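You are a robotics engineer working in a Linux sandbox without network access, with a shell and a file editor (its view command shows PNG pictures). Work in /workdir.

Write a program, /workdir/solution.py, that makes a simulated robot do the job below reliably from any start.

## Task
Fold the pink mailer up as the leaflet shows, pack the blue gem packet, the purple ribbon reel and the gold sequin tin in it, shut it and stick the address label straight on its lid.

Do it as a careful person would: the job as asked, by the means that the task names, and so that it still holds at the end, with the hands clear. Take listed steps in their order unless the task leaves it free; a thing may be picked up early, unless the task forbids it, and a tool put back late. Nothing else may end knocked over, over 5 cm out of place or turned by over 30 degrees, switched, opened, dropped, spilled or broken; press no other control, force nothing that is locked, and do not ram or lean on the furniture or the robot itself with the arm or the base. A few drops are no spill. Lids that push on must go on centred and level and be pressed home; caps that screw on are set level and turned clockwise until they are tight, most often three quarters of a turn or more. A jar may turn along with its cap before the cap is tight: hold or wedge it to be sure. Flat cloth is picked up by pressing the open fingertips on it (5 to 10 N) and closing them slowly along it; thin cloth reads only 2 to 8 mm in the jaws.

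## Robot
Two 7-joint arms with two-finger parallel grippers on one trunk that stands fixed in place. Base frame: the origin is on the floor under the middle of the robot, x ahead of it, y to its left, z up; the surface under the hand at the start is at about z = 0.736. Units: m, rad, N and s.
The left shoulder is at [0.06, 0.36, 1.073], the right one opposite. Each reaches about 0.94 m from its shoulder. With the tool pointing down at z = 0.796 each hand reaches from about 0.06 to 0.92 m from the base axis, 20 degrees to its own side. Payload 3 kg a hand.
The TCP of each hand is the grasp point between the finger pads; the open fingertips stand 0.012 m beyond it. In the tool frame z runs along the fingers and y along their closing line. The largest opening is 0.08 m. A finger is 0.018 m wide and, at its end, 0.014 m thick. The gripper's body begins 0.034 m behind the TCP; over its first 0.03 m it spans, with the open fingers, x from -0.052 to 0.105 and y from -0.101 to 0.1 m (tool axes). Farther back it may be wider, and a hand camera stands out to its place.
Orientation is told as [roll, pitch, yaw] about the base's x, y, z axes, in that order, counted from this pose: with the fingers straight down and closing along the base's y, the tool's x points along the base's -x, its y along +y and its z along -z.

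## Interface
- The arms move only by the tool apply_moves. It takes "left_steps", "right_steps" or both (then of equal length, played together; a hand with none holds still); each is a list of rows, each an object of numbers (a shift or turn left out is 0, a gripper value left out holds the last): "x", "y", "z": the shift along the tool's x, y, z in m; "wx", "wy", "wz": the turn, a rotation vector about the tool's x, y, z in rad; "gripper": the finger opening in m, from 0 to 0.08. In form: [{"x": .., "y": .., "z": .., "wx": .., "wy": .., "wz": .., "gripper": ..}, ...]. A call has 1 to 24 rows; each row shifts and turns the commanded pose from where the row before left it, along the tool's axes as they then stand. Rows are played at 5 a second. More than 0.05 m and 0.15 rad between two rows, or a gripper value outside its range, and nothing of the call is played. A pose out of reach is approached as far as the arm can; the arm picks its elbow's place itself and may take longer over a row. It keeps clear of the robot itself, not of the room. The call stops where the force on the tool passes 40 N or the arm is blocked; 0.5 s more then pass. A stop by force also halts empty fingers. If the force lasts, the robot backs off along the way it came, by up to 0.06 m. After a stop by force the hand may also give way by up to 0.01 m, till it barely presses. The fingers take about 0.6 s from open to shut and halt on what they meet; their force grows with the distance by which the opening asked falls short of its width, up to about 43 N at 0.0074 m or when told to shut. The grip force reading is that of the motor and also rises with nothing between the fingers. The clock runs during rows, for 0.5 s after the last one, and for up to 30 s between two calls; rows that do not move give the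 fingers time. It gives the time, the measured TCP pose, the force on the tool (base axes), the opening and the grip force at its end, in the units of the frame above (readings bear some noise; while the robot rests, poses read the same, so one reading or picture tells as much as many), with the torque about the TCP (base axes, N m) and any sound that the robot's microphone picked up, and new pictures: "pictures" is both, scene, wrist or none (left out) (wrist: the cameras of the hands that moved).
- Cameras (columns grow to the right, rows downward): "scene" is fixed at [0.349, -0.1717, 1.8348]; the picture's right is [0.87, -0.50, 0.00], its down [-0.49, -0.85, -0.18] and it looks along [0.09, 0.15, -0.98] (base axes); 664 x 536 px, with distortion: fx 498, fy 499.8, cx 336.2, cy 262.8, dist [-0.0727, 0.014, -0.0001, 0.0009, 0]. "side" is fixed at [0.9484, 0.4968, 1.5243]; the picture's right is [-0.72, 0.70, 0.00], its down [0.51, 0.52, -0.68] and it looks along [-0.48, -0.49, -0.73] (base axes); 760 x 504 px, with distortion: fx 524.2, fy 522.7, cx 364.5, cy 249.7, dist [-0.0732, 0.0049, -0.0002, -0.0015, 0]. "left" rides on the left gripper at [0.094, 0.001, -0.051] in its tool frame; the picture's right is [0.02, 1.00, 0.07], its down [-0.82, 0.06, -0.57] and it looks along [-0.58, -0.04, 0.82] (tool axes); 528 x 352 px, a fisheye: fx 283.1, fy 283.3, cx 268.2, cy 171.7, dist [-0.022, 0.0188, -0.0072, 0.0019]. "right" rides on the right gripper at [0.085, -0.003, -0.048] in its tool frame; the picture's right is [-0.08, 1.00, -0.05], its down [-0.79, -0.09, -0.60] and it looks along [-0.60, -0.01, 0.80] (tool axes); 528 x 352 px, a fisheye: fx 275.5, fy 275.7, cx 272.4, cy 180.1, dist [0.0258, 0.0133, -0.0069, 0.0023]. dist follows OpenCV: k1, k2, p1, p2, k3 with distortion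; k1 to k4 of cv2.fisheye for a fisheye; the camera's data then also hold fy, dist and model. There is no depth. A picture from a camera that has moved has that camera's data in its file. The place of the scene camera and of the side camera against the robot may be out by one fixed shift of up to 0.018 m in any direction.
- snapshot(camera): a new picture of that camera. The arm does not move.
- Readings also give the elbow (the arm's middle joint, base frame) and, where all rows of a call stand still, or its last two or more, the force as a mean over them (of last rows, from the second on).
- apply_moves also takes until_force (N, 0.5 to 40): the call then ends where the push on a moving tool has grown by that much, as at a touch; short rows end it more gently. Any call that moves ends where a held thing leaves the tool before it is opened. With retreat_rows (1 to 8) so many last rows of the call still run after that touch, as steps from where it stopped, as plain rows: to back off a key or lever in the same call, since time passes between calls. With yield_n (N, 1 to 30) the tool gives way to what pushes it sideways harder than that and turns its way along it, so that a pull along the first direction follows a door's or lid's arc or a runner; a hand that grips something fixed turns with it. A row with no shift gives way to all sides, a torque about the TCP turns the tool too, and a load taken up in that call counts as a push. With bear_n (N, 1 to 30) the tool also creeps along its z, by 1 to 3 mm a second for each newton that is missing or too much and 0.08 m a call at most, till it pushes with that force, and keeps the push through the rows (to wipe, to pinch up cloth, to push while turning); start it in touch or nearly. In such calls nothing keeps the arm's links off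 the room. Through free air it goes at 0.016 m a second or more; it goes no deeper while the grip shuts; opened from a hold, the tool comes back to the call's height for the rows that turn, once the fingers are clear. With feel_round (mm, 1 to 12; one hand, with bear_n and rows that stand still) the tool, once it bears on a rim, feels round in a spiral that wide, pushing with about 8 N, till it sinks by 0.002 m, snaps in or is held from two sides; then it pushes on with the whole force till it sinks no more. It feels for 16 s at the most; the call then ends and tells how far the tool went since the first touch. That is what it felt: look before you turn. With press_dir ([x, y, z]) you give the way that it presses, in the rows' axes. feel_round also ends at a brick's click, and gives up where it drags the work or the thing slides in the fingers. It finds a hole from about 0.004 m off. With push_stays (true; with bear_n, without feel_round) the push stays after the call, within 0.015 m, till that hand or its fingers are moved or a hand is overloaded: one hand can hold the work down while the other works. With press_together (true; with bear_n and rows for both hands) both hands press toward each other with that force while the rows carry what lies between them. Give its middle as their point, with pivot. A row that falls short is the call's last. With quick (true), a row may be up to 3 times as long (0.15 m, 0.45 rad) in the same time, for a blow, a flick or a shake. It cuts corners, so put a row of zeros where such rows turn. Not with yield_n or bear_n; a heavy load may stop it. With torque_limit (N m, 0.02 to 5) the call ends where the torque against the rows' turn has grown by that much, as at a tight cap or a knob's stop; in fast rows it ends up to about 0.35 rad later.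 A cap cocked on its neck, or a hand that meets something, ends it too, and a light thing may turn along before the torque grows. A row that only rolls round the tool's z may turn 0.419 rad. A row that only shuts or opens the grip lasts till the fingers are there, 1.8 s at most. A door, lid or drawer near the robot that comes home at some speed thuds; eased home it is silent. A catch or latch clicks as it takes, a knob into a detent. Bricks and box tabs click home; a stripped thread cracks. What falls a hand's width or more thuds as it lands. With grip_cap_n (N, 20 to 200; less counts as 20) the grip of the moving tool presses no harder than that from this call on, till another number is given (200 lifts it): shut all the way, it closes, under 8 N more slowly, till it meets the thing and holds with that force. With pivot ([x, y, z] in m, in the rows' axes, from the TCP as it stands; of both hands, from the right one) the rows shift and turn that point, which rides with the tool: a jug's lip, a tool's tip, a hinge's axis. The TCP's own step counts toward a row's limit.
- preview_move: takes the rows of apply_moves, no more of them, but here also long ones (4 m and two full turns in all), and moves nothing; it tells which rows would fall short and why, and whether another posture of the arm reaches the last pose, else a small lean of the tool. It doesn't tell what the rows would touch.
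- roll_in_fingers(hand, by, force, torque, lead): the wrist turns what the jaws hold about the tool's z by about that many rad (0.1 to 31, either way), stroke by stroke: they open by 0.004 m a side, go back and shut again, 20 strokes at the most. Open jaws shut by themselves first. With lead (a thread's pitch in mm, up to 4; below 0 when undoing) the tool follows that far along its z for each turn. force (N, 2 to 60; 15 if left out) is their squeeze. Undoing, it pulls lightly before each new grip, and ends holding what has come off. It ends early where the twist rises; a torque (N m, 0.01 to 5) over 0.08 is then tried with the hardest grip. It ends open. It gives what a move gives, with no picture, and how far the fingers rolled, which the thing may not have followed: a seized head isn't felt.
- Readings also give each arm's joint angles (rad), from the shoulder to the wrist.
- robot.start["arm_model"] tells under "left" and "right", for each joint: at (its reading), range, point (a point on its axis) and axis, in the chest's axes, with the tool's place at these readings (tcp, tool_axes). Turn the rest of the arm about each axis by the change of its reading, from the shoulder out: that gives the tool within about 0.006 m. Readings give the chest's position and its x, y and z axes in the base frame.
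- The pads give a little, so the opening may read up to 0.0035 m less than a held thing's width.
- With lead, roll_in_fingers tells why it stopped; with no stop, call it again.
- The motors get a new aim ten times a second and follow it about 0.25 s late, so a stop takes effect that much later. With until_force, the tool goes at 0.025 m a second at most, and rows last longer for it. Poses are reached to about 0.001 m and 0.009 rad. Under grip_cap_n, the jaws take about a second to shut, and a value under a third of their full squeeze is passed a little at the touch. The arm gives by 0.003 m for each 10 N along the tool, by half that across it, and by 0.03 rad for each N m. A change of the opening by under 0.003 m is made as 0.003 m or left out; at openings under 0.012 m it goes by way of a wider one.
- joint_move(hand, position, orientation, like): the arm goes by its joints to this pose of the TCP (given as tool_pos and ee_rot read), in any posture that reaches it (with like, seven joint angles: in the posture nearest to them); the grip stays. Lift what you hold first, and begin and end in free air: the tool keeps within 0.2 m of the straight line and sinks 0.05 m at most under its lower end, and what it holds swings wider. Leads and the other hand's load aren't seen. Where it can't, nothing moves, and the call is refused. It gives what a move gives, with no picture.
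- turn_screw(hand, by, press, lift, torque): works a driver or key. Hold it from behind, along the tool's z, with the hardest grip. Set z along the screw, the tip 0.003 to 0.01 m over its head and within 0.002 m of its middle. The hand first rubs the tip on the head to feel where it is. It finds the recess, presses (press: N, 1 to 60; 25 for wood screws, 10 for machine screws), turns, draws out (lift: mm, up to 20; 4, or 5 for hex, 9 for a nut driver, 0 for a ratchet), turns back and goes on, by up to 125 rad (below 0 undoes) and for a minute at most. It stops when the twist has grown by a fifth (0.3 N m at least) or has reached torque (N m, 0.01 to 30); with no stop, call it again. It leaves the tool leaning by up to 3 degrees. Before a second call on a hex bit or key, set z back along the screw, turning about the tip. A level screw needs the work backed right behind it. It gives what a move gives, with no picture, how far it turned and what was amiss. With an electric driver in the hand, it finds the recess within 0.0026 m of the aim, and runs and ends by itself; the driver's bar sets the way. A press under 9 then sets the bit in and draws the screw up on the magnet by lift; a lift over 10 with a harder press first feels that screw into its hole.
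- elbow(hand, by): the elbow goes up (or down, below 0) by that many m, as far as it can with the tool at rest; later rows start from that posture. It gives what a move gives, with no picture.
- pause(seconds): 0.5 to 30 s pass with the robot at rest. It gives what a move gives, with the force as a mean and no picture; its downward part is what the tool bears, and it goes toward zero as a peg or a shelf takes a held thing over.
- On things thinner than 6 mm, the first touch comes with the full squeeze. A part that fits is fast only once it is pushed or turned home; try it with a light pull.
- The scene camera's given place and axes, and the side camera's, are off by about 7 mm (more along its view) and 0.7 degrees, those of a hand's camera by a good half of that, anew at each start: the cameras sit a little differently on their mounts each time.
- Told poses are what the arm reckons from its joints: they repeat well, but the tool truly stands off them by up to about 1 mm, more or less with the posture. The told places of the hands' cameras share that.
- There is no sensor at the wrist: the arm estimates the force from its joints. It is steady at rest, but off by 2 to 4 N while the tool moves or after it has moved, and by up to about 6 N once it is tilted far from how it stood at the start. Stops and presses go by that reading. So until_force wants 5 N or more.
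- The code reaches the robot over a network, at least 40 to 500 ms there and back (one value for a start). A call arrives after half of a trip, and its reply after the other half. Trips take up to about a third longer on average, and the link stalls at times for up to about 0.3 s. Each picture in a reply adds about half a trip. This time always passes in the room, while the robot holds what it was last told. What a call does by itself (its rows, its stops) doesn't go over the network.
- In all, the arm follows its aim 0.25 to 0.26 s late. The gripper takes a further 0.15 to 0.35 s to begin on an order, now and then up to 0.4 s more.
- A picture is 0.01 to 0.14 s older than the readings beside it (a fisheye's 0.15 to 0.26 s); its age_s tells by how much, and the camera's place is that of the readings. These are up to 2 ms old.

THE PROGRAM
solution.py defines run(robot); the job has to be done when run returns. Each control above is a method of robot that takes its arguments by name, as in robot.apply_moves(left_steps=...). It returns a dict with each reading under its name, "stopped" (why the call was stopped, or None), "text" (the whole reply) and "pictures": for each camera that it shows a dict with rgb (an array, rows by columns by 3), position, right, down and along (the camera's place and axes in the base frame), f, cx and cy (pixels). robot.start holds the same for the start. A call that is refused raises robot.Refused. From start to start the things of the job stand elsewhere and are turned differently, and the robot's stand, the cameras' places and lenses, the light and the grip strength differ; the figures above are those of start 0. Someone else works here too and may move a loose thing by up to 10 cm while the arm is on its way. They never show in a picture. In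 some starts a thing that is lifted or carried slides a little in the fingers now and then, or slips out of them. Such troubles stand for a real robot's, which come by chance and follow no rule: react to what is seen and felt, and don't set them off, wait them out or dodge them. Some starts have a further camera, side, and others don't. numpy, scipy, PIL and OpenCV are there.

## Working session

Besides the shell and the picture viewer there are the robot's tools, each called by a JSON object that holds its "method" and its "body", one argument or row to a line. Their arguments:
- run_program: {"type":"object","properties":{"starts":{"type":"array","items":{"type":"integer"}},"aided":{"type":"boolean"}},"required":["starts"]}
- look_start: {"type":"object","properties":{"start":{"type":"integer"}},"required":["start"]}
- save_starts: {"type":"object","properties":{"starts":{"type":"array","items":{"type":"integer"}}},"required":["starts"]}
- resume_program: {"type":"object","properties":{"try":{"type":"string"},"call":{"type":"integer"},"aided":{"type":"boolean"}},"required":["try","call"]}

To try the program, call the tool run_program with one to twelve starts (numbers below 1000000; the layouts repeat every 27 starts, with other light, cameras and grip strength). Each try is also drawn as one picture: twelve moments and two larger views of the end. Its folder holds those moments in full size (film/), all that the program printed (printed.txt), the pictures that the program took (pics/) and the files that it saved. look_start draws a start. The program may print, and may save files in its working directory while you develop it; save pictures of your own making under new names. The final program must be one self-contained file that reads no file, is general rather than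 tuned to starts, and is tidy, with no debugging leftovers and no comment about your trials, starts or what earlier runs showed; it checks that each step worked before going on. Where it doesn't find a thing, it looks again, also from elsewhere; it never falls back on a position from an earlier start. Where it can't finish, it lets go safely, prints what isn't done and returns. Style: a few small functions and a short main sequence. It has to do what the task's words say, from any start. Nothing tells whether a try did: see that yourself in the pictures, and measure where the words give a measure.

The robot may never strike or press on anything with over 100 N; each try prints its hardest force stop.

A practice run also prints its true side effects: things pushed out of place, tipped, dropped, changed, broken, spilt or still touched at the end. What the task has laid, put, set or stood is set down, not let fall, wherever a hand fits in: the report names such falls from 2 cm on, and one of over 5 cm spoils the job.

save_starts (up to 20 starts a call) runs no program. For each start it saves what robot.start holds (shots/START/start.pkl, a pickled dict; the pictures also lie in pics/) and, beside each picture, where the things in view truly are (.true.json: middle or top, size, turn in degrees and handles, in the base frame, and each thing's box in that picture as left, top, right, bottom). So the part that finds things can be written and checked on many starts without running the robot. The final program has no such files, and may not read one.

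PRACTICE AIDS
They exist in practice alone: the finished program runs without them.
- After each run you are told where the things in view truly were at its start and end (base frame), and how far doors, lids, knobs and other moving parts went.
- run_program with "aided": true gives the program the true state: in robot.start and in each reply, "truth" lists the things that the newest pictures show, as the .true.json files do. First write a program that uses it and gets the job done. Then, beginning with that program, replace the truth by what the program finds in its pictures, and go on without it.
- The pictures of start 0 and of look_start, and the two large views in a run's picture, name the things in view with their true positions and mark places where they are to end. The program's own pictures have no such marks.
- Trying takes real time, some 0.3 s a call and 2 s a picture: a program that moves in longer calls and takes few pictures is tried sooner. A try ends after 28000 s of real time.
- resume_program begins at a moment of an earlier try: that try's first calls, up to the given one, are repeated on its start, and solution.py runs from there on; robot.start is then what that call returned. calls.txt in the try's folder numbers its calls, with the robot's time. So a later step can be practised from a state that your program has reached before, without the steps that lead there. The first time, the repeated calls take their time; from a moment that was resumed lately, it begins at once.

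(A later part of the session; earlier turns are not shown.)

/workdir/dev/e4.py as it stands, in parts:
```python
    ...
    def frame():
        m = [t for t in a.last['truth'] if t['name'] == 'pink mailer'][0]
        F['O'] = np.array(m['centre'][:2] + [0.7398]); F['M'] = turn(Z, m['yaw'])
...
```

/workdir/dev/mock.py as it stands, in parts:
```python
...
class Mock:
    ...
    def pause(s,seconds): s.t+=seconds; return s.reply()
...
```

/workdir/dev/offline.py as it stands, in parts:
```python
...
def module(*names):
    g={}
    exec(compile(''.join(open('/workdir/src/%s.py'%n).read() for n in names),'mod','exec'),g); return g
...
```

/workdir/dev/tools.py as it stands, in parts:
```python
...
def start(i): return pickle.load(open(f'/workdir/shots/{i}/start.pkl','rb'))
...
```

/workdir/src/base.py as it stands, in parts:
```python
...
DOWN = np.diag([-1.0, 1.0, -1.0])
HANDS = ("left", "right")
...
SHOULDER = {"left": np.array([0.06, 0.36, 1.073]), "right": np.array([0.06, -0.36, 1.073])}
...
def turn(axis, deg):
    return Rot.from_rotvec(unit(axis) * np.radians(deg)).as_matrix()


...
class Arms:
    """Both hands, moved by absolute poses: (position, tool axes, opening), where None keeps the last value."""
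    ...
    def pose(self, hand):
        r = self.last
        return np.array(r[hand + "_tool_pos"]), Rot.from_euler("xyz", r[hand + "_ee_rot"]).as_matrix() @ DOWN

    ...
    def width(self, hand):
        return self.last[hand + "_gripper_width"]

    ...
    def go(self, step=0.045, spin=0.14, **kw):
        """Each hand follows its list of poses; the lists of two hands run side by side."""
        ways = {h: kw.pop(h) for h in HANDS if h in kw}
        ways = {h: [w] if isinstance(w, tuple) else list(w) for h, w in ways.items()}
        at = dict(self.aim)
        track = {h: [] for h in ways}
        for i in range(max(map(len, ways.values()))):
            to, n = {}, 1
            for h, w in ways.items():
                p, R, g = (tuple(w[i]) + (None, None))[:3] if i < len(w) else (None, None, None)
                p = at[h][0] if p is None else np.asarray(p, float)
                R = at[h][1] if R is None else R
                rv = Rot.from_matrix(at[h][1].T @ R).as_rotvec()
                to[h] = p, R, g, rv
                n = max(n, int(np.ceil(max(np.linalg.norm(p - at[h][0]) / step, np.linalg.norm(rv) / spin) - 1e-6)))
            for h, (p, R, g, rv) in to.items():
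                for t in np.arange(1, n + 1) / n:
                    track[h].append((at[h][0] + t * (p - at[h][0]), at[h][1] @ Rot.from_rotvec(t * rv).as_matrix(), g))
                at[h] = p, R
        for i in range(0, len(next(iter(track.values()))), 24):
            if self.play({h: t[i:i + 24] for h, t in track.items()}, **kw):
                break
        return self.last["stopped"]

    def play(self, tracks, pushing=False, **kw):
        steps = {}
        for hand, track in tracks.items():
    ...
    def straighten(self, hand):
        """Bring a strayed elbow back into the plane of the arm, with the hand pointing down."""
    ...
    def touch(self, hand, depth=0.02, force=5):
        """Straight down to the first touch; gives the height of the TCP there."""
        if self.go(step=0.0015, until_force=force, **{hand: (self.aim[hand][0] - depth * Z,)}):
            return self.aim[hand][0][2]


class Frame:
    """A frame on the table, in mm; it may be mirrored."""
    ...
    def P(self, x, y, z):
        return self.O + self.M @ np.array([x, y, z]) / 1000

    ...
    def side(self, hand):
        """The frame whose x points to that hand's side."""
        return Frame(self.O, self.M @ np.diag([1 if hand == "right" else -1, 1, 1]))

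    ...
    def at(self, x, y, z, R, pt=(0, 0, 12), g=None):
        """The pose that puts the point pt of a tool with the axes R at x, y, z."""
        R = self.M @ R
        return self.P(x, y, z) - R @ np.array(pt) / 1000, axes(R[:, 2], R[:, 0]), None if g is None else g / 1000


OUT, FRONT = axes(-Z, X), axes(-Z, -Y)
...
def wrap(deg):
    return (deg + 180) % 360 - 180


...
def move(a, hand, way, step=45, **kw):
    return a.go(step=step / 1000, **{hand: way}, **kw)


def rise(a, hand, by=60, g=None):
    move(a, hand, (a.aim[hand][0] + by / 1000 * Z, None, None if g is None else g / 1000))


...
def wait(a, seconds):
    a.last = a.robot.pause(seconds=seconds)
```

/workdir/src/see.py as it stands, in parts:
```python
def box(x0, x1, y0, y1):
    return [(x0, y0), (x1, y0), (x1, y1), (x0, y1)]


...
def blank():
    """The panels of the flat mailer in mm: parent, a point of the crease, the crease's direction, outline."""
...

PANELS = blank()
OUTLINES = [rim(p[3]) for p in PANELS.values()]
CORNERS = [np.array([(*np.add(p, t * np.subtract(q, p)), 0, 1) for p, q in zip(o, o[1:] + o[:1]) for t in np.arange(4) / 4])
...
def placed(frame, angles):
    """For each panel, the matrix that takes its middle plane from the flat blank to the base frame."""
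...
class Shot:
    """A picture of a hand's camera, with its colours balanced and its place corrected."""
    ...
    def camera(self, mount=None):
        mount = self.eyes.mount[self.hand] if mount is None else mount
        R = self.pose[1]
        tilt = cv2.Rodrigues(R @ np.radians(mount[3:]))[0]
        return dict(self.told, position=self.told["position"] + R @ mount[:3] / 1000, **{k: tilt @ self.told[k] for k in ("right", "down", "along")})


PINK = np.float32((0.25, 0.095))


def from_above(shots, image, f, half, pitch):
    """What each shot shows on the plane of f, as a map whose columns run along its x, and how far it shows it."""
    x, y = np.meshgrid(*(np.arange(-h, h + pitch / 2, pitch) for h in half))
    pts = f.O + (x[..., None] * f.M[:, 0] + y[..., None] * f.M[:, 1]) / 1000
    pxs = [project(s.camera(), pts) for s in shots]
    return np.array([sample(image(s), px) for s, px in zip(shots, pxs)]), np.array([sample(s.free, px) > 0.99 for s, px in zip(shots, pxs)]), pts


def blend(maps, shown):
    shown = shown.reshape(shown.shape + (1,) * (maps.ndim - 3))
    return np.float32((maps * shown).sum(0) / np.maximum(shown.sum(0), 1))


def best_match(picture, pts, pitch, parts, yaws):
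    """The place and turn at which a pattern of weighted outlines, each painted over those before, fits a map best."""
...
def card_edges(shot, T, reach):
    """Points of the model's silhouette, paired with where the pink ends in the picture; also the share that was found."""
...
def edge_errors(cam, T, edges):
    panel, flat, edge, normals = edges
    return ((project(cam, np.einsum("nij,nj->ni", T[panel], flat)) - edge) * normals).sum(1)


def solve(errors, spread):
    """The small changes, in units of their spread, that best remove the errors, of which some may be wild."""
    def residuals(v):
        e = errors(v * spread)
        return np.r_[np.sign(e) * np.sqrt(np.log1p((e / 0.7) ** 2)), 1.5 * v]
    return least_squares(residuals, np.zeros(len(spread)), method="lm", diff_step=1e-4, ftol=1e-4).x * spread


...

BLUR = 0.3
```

View /workdir/v/a.png

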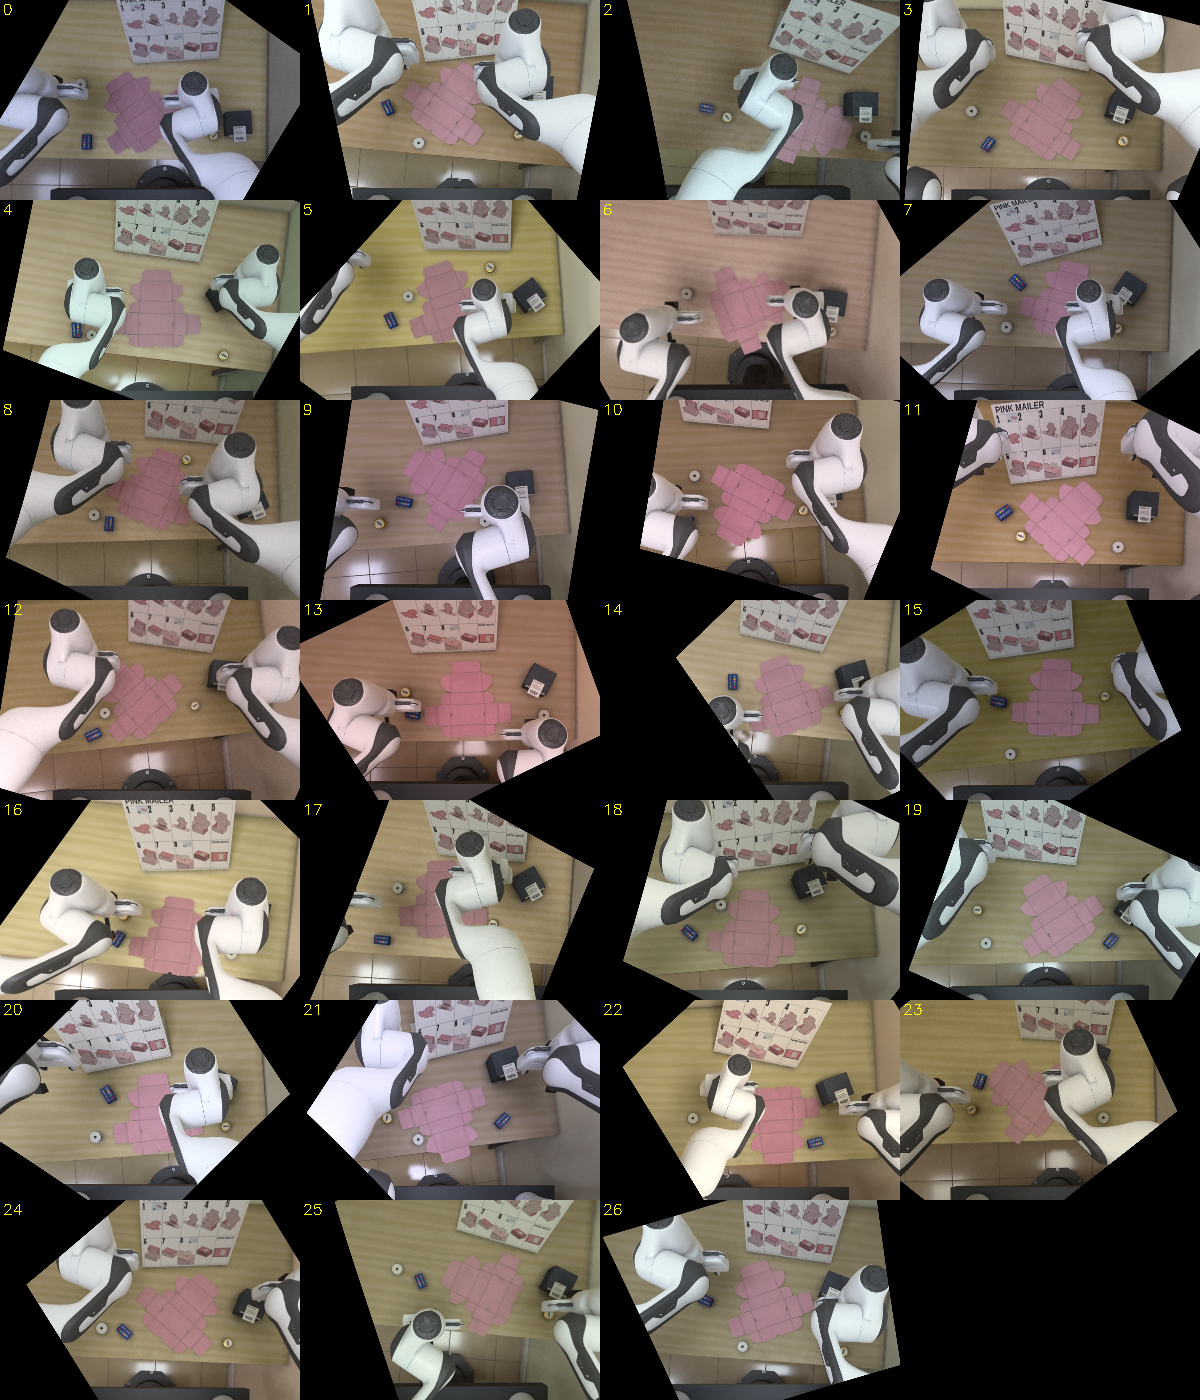

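```bash
cd /workdir && python3 - <<'E'
import re
s=open('src/base.py').read()
s=s.replace('''        for i in range(0, len(next(iter(track.values()))), 24):
            if self.play({h: t[i:i + 24] for h, t in track.items()}, **kw):
                break
        return self.last["stopped"]
''','''        for i in range(0, len(next(iter(track.values()))), 24):
            part = {h: t[i:i + 24] for h, t in track.items()}
            if self.play(part, **kw):
                return self.last["stopped"]
            if "bear_n" not in kw and any(np.linalg.norm(self.aim[h][0] - t[-1][0]) > 0.004 for h, t in part.items()):
                return "out of reach"
''')
s=s.replace('''    a.last = a.robot.pause(seconds=seconds)


''','''    a.last = a.robot.pause(seconds=seconds)
''')
open('src/base.py','w').write(s)
s=open('src/see.py').read()
s=s.replace("\n\nBLUR = 0.3\n","").replace("PINK = np.float32((0.25, 0.095))\n\n\n","")
s=s.replace("PANELS = blank()\n","PINK = np.float32((0.25, 0.095))\nBLUR = 0.4\nPANELS = blank()\n")
open('src/see.py','w').write(s)
E
cat > src/eyes.py <<'E'


class Eyes:
    """The hands' cameras, with the colour balance and the mounting errors that the flat blank reveals."""

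    def __init__(self, a):
        self.a = a
        self.gain = dict.fromkeys(HANDS, np.ones(3))
        self.mount = dict.fromkeys(HANDS, np.zeros(6))

    def shoot(self, **ways):
        a = self.a
        a.go(**ways)
        wait(a, 0.5)
        return [Shot(self, h, a.look(h), a.pose(h), a.width(h)) for h in ways]

    def view(self, centre, pose, hands=HANDS):
        return self.shoot(**{h: Frame(centre, turn(Z, -90)).side(h).at(*pose, g=80) for h in hands})

    def balance(self, shots):
        """Scale each camera's colours so that the pinkest part of what it saw has the card's colour."""
        for hand in HANDS:
            colours = np.vstack([cv2.blur(s.chroma, (7, 7))[(s.free > 0) & (s.rgb[..., 1] > 40)] for s in shots if s.hand == hand])
            pink = colours.sum(1)
            red, blue = np.exp(PINK - np.median(colours[pink > np.percentile(pink, 96) - 0.08], 0))
            self.gain[hand] = self.gain[hand] * (red, 1, blue)
        for s in shots:
            s.balance()

    def calibrate(self, shots, f, height_play):
        """Fit the flat blank and both mounts together; gives its frame and the share of its outline that fits."""
        def errors(v):
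            T, mount = placed(Frame(f.P(*v[:3]), f.M @ turn(Z, v[3])), {}), dict(zip(HANDS, v[4:].reshape(2, 6)))
            return np.concatenate([edge_errors(s.camera(mount[s.hand]), T, e) + BLUR for s, (e, _) in zip(shots, edges)])
        for reach in (14, 6, 3):
            edges = [card_edges(s, placed(f, {}), reach) for s in shots]
            v = solve(errors, np.r_[20, 20, height_play, 5, [3, 3, 5, 0.4, 0.4, 0.4] * 2])
            share = (abs(errors(v)) < 1.5).sum() / max(40, sum(n for _, n in edges))
            f, self.mount = Frame(f.P(*v[:3]), f.M @ turn(Z, v[3])), dict(zip(HANDS, v[4:].reshape(2, 6)))
        return f, share


TABLE = Frame((0.55, 0, 0.736), np.eye(3))
HIGH_VIEW, REAR_VIEW, FRONT_VIEW = (220, -20, 350, turn(X, -25) @ FRONT), (190, 40, 290, turn(Z, 120) @ FRONT), (170, -30, 260, turn(Z, 55) @ FRONT)


def find_blank(shots):
    maps, shown, pts = from_above(shots, lambda s: np.clip(2 * s.pink - 1, -1, 1), TABLE, (450, 600), 4)
    return best_match(blend(maps, shown), pts, 4, [(box(-235, 235, -130, 285), -1)] + [(p[3], 1) for p in PANELS.values()], range(0, 360, 4))[1]


def survey(a, eyes):
    """Look over the table from six sides and feel for its height; gives the shots and the flat blank's frame."""
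    shots = eyes.view(TABLE.O, HIGH_VIEW)
    eyes.balance(shots)
    middle = np.clip(find_blank(shots).P(0, 60, 0), (0.5, -0.1, 0), (0.56, 0.1, 1))
    shots += eyes.view(middle, REAR_VIEW) + eyes.view(middle, FRONT_VIEW)
    eyes.balance(shots)
    f, share = eyes.calibrate(shots, find_blank(shots), 10); E(a, f, share)
    hand = "left" if f.P(0, 60, 0)[1] > 0 else "right"
    a.go(**{h: ((0.52, y, 1.03), DOWN) for h, y in zip(HANDS, (0.3, -0.24))})
    move(a, hand, [(f.P(0, 60, 12 + z), DOWN, 0) for z in (200, 60, 30, 18, 12, 10)])
    f.O[2] = a.touch(hand) - 0.015
    rise(a, hand, 200, 80)
    f, share = eyes.calibrate(shots, f, 0.01); E(a, f, share)
    return shots, f
E
cat > src/t3.py <<'E'

KNOWN = {}
_look = Arms.look
def look(self, camera):
    p = _look(self, camera); KNOWN.update({t["name"]: t for t in self.seen["truth"]}); return p
Arms.look = look
STRICT = False


def E(a, f, *more):
    t = KNOWN['pink mailer']
    print(np.round((f.O - (t['centre'][:2] + t['foot_top_z'][:1])) * 1000, 1), '%.1f' % wrap(f.yaw - t['yaw']), *np.round(more, 2), end=' | ')


def run(robot):
    a = Arms(robot); eyes = Eyes(a); KNOWN.update({t["name"]: t for t in robot.start["truth"]})
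    shots, f = survey(a, eyes)
    H = {h: ((0.52, y, 1.03), DOWN) for h, y in zip(HANDS, (0.36, -0.26))}
    for n in ("blue gem packet", "gold sequin tin", "purple ribbon reel"):
        p = np.r_[KNOWN[n]['centre'][:2], f.O[2]]; hand = "left" if p[1] > 0 else "right"
        a.go(**H)
        for h in HANDS: a.straighten(h)
        r = np.hypot(*(p - SHOULDER[hand])[:2]); R = turn(Y, max(0, .34 - r) * 250) @ DOWN
        for z in (130, 50):
            eyes.shoot(**{hand: (p + (z + 12) / 1000 * Z, R)})
        rise(a, hand, 150)
    a.go(**H)
    t = KNOWN['address label']; l = Frame(t['centre'], turn(Z, t['yaw']))
    for p in (l.at(-20, -20, 110, FRONT, g=80), l.at(-50, -25, 80, turn(Y, -40) @ FRONT)):
        eyes.shoot(right=p)
    a.go(**H)
E
./mk base see eyes dbg t3 && python3 - <<'E'
import sys; sys.path.insert(0,'/workdir/dev')
from offline import *
G=module('base'); globals().update(G)
print((turn(Y,12)@DOWN)[:,2])
E
```

```text
[-0.20791169  0.         -0.9781476 ]
```

{"method": "run_program", "body": {
  "starts": [13],
  "aided": true
}}

```text
start 13: the program ran to its end; ended at 75 s after 49 calls; force stops 0; side effects: none; picture: runs/074_start13/film.png
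truly, at the start (base frame, m): pink mailer middle [0.514, -0.091, 0.748], turned -87.0 degrees; blue gem packet middle [0.514, 0.184, 0.754], turned -101.0 degrees; pink mailer inside top [0.518, -0.091, 0.749], turned -87.0 degrees; purple ribbon reel middle [0.51, -0.469, 0.754], turned -68.0 degrees; gold sequin tin middle [0.624, 0.22, 0.754], turned -119.0 degrees; address label middle [0.628, -0.412, 0.822], turned -116.0 degrees; pink mailer left inner wall middle [0.505, 0.095, 0.748], turned to -0.0 degrees (shut 90.0, open 0.0); pink mailer left wall top middle [0.507, 0.062, 0.748], turned to -0.0 degrees (shut 90.0, open 0.0); pink mailer right inner wall middle [0.522, -0.276, 0.748], turned to -0.0 degrees (shut 90.0, open 0.0); pink mailer left outer wall middle [0.508, 0.028, 0.748], turned to -0.0 degrees (shut 90.0, open 0.0); pink mailer right front ear middle [0.438, -0.202, 0.748], turned to -0.0 degrees (shut 90.0, open 0.0); pink mailer right wall top middle [0.521, -0.243, 0.748], turned to -0.0 degrees (shut 90.0, open 0.0); pink mailer left back ear middle [0.589, 0.02, 0.748], turned to 0.0 degrees (shut 90.0, open 0.0); pink mailer right outer wall middle [0.519, -0.21, 0.748], turned to -0.0 degrees (shut 90.0, open 0.0); pink mailer left front ear middle [0.428, 0.013, 0.748], turned to -0.0 degrees (shut 90.0, open 0.0); pink mailer left lid wing middle [0.671, 0.016, 0.748], turned to 0.0 degrees (shut 90.0, open 0.0)
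truly, at the end (base frame, m): pink mailer middle [0.514, -0.091, 0.748], turned -87.0 degrees; blue gem packet middle [0.514, 0.184, 0.754], turned -101.0 degrees; pink mailer inside top [0.518, -0.09, 0.749], turned -87.0 degrees; purple ribbon reel middle [0.51, -0.469, 0.754], turned -68.0 degrees; gold sequin tin middle [0.624, 0.22, 0.754], turned -119.0 degrees; address label middle [0.628, -0.412, 0.822], turned -116.0 degrees; pink mailer right wall top middle [0.521, -0.243, 0.748], turned to -0.0 degrees (shut 90.0, open 0.0); pink mailer right inner wall middle [0.522, -0.276, 0.748], turned to -0.0 degrees (shut 90.0, open 0.0); pink mailer right outer wall middle [0.519, -0.209, 0.748], turned to 0.0 degrees (shut 90.0, open 0.0); pink mailer right front ear middle [0.438, -0.202, 0.748], turned to 0.0 degrees (shut 90.0, open 0.0); pink mailer right back ear middle [0.599, -0.194, 0.748], turned to 0.0 degrees (shut 90.0, open 0.0); pink mailer right lid wing middle [0.681, -0.182, 0.748], turned to 0.0 degrees (shut 90.0, open 0.0); pink mailer front wall middle [0.432, -0.094, 0.748], turned to 0.0 degrees (shut 90.0, open 0.0); pink mailer back wall middle [0.596, -0.087, 0.748], turned to -0.0 degrees (shut 90.0, open 0.0); label feeder middle [0.671, -0.434, 0.784], turned -116.0 degrees; pink mailer lid middle [0.676, -0.083, 0.748], turned to 0.0 degrees (shut 90.0, open 0.0)
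truly, parts that move: pink mailer left inner wall turns from 90 (shut) to 0 (open) degrees: -0 at the start, -0 to -0 on the way, -0 at the end; pink mailer left wall top turns from 90 (shut) to 0 (open) degrees: -0 at the start, -0 to -0 on the way, -0 at the end; pink mailer right inner wall turns from 90 (shut) to 0 (open) degrees: -0 at the start, -0 to -0 on the way, -0 at the end; pink mailer left outer wall turns from 90 (shut) to 0 (open) degrees: -0 at the start, -0 to -0 on the way, 0 at the end; pink mailer right front ear turns from 90 (shut) to 0 (open) degrees: -0 at the start, -0 to -0 on the way, 0 at the end; pink mailer right wall top turns from 90 (shut) to 0 (open) degrees: -0 at the start, -0 to -0 on the way, -0 at the end; pink mailer left back ear turns from 90 (shut) to 0 (open) degrees: 0 at the start, 0 to 0 on the way, 0 at the end; pink mailer right outer wall turns from 90 (shut) to 0 (open) degrees: -0 at the start, -0 to -0 on the way, 0 at the end
[ 0.   0.2 -1. ] -0.2 0.99 | [ 0.1  0.2 -0.3] -0.2 0.99 |
```

```bash
cd /workdir && ls runs | tail -3 && tail -5 solution.py
```

```text
072_start10
073_start10
074_start13
    a.go(**H)
    t = KNOWN['address label']; l = Frame(t['centre'], turn(Z, t['yaw']))
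    for p in (l.at(-20, -20, 110, FRONT, g=80), l.at(-50, -25, 80, turn(Y, -40) @ FRONT)):
        eyes.shoot(right=p)
    a.go(**H)
```

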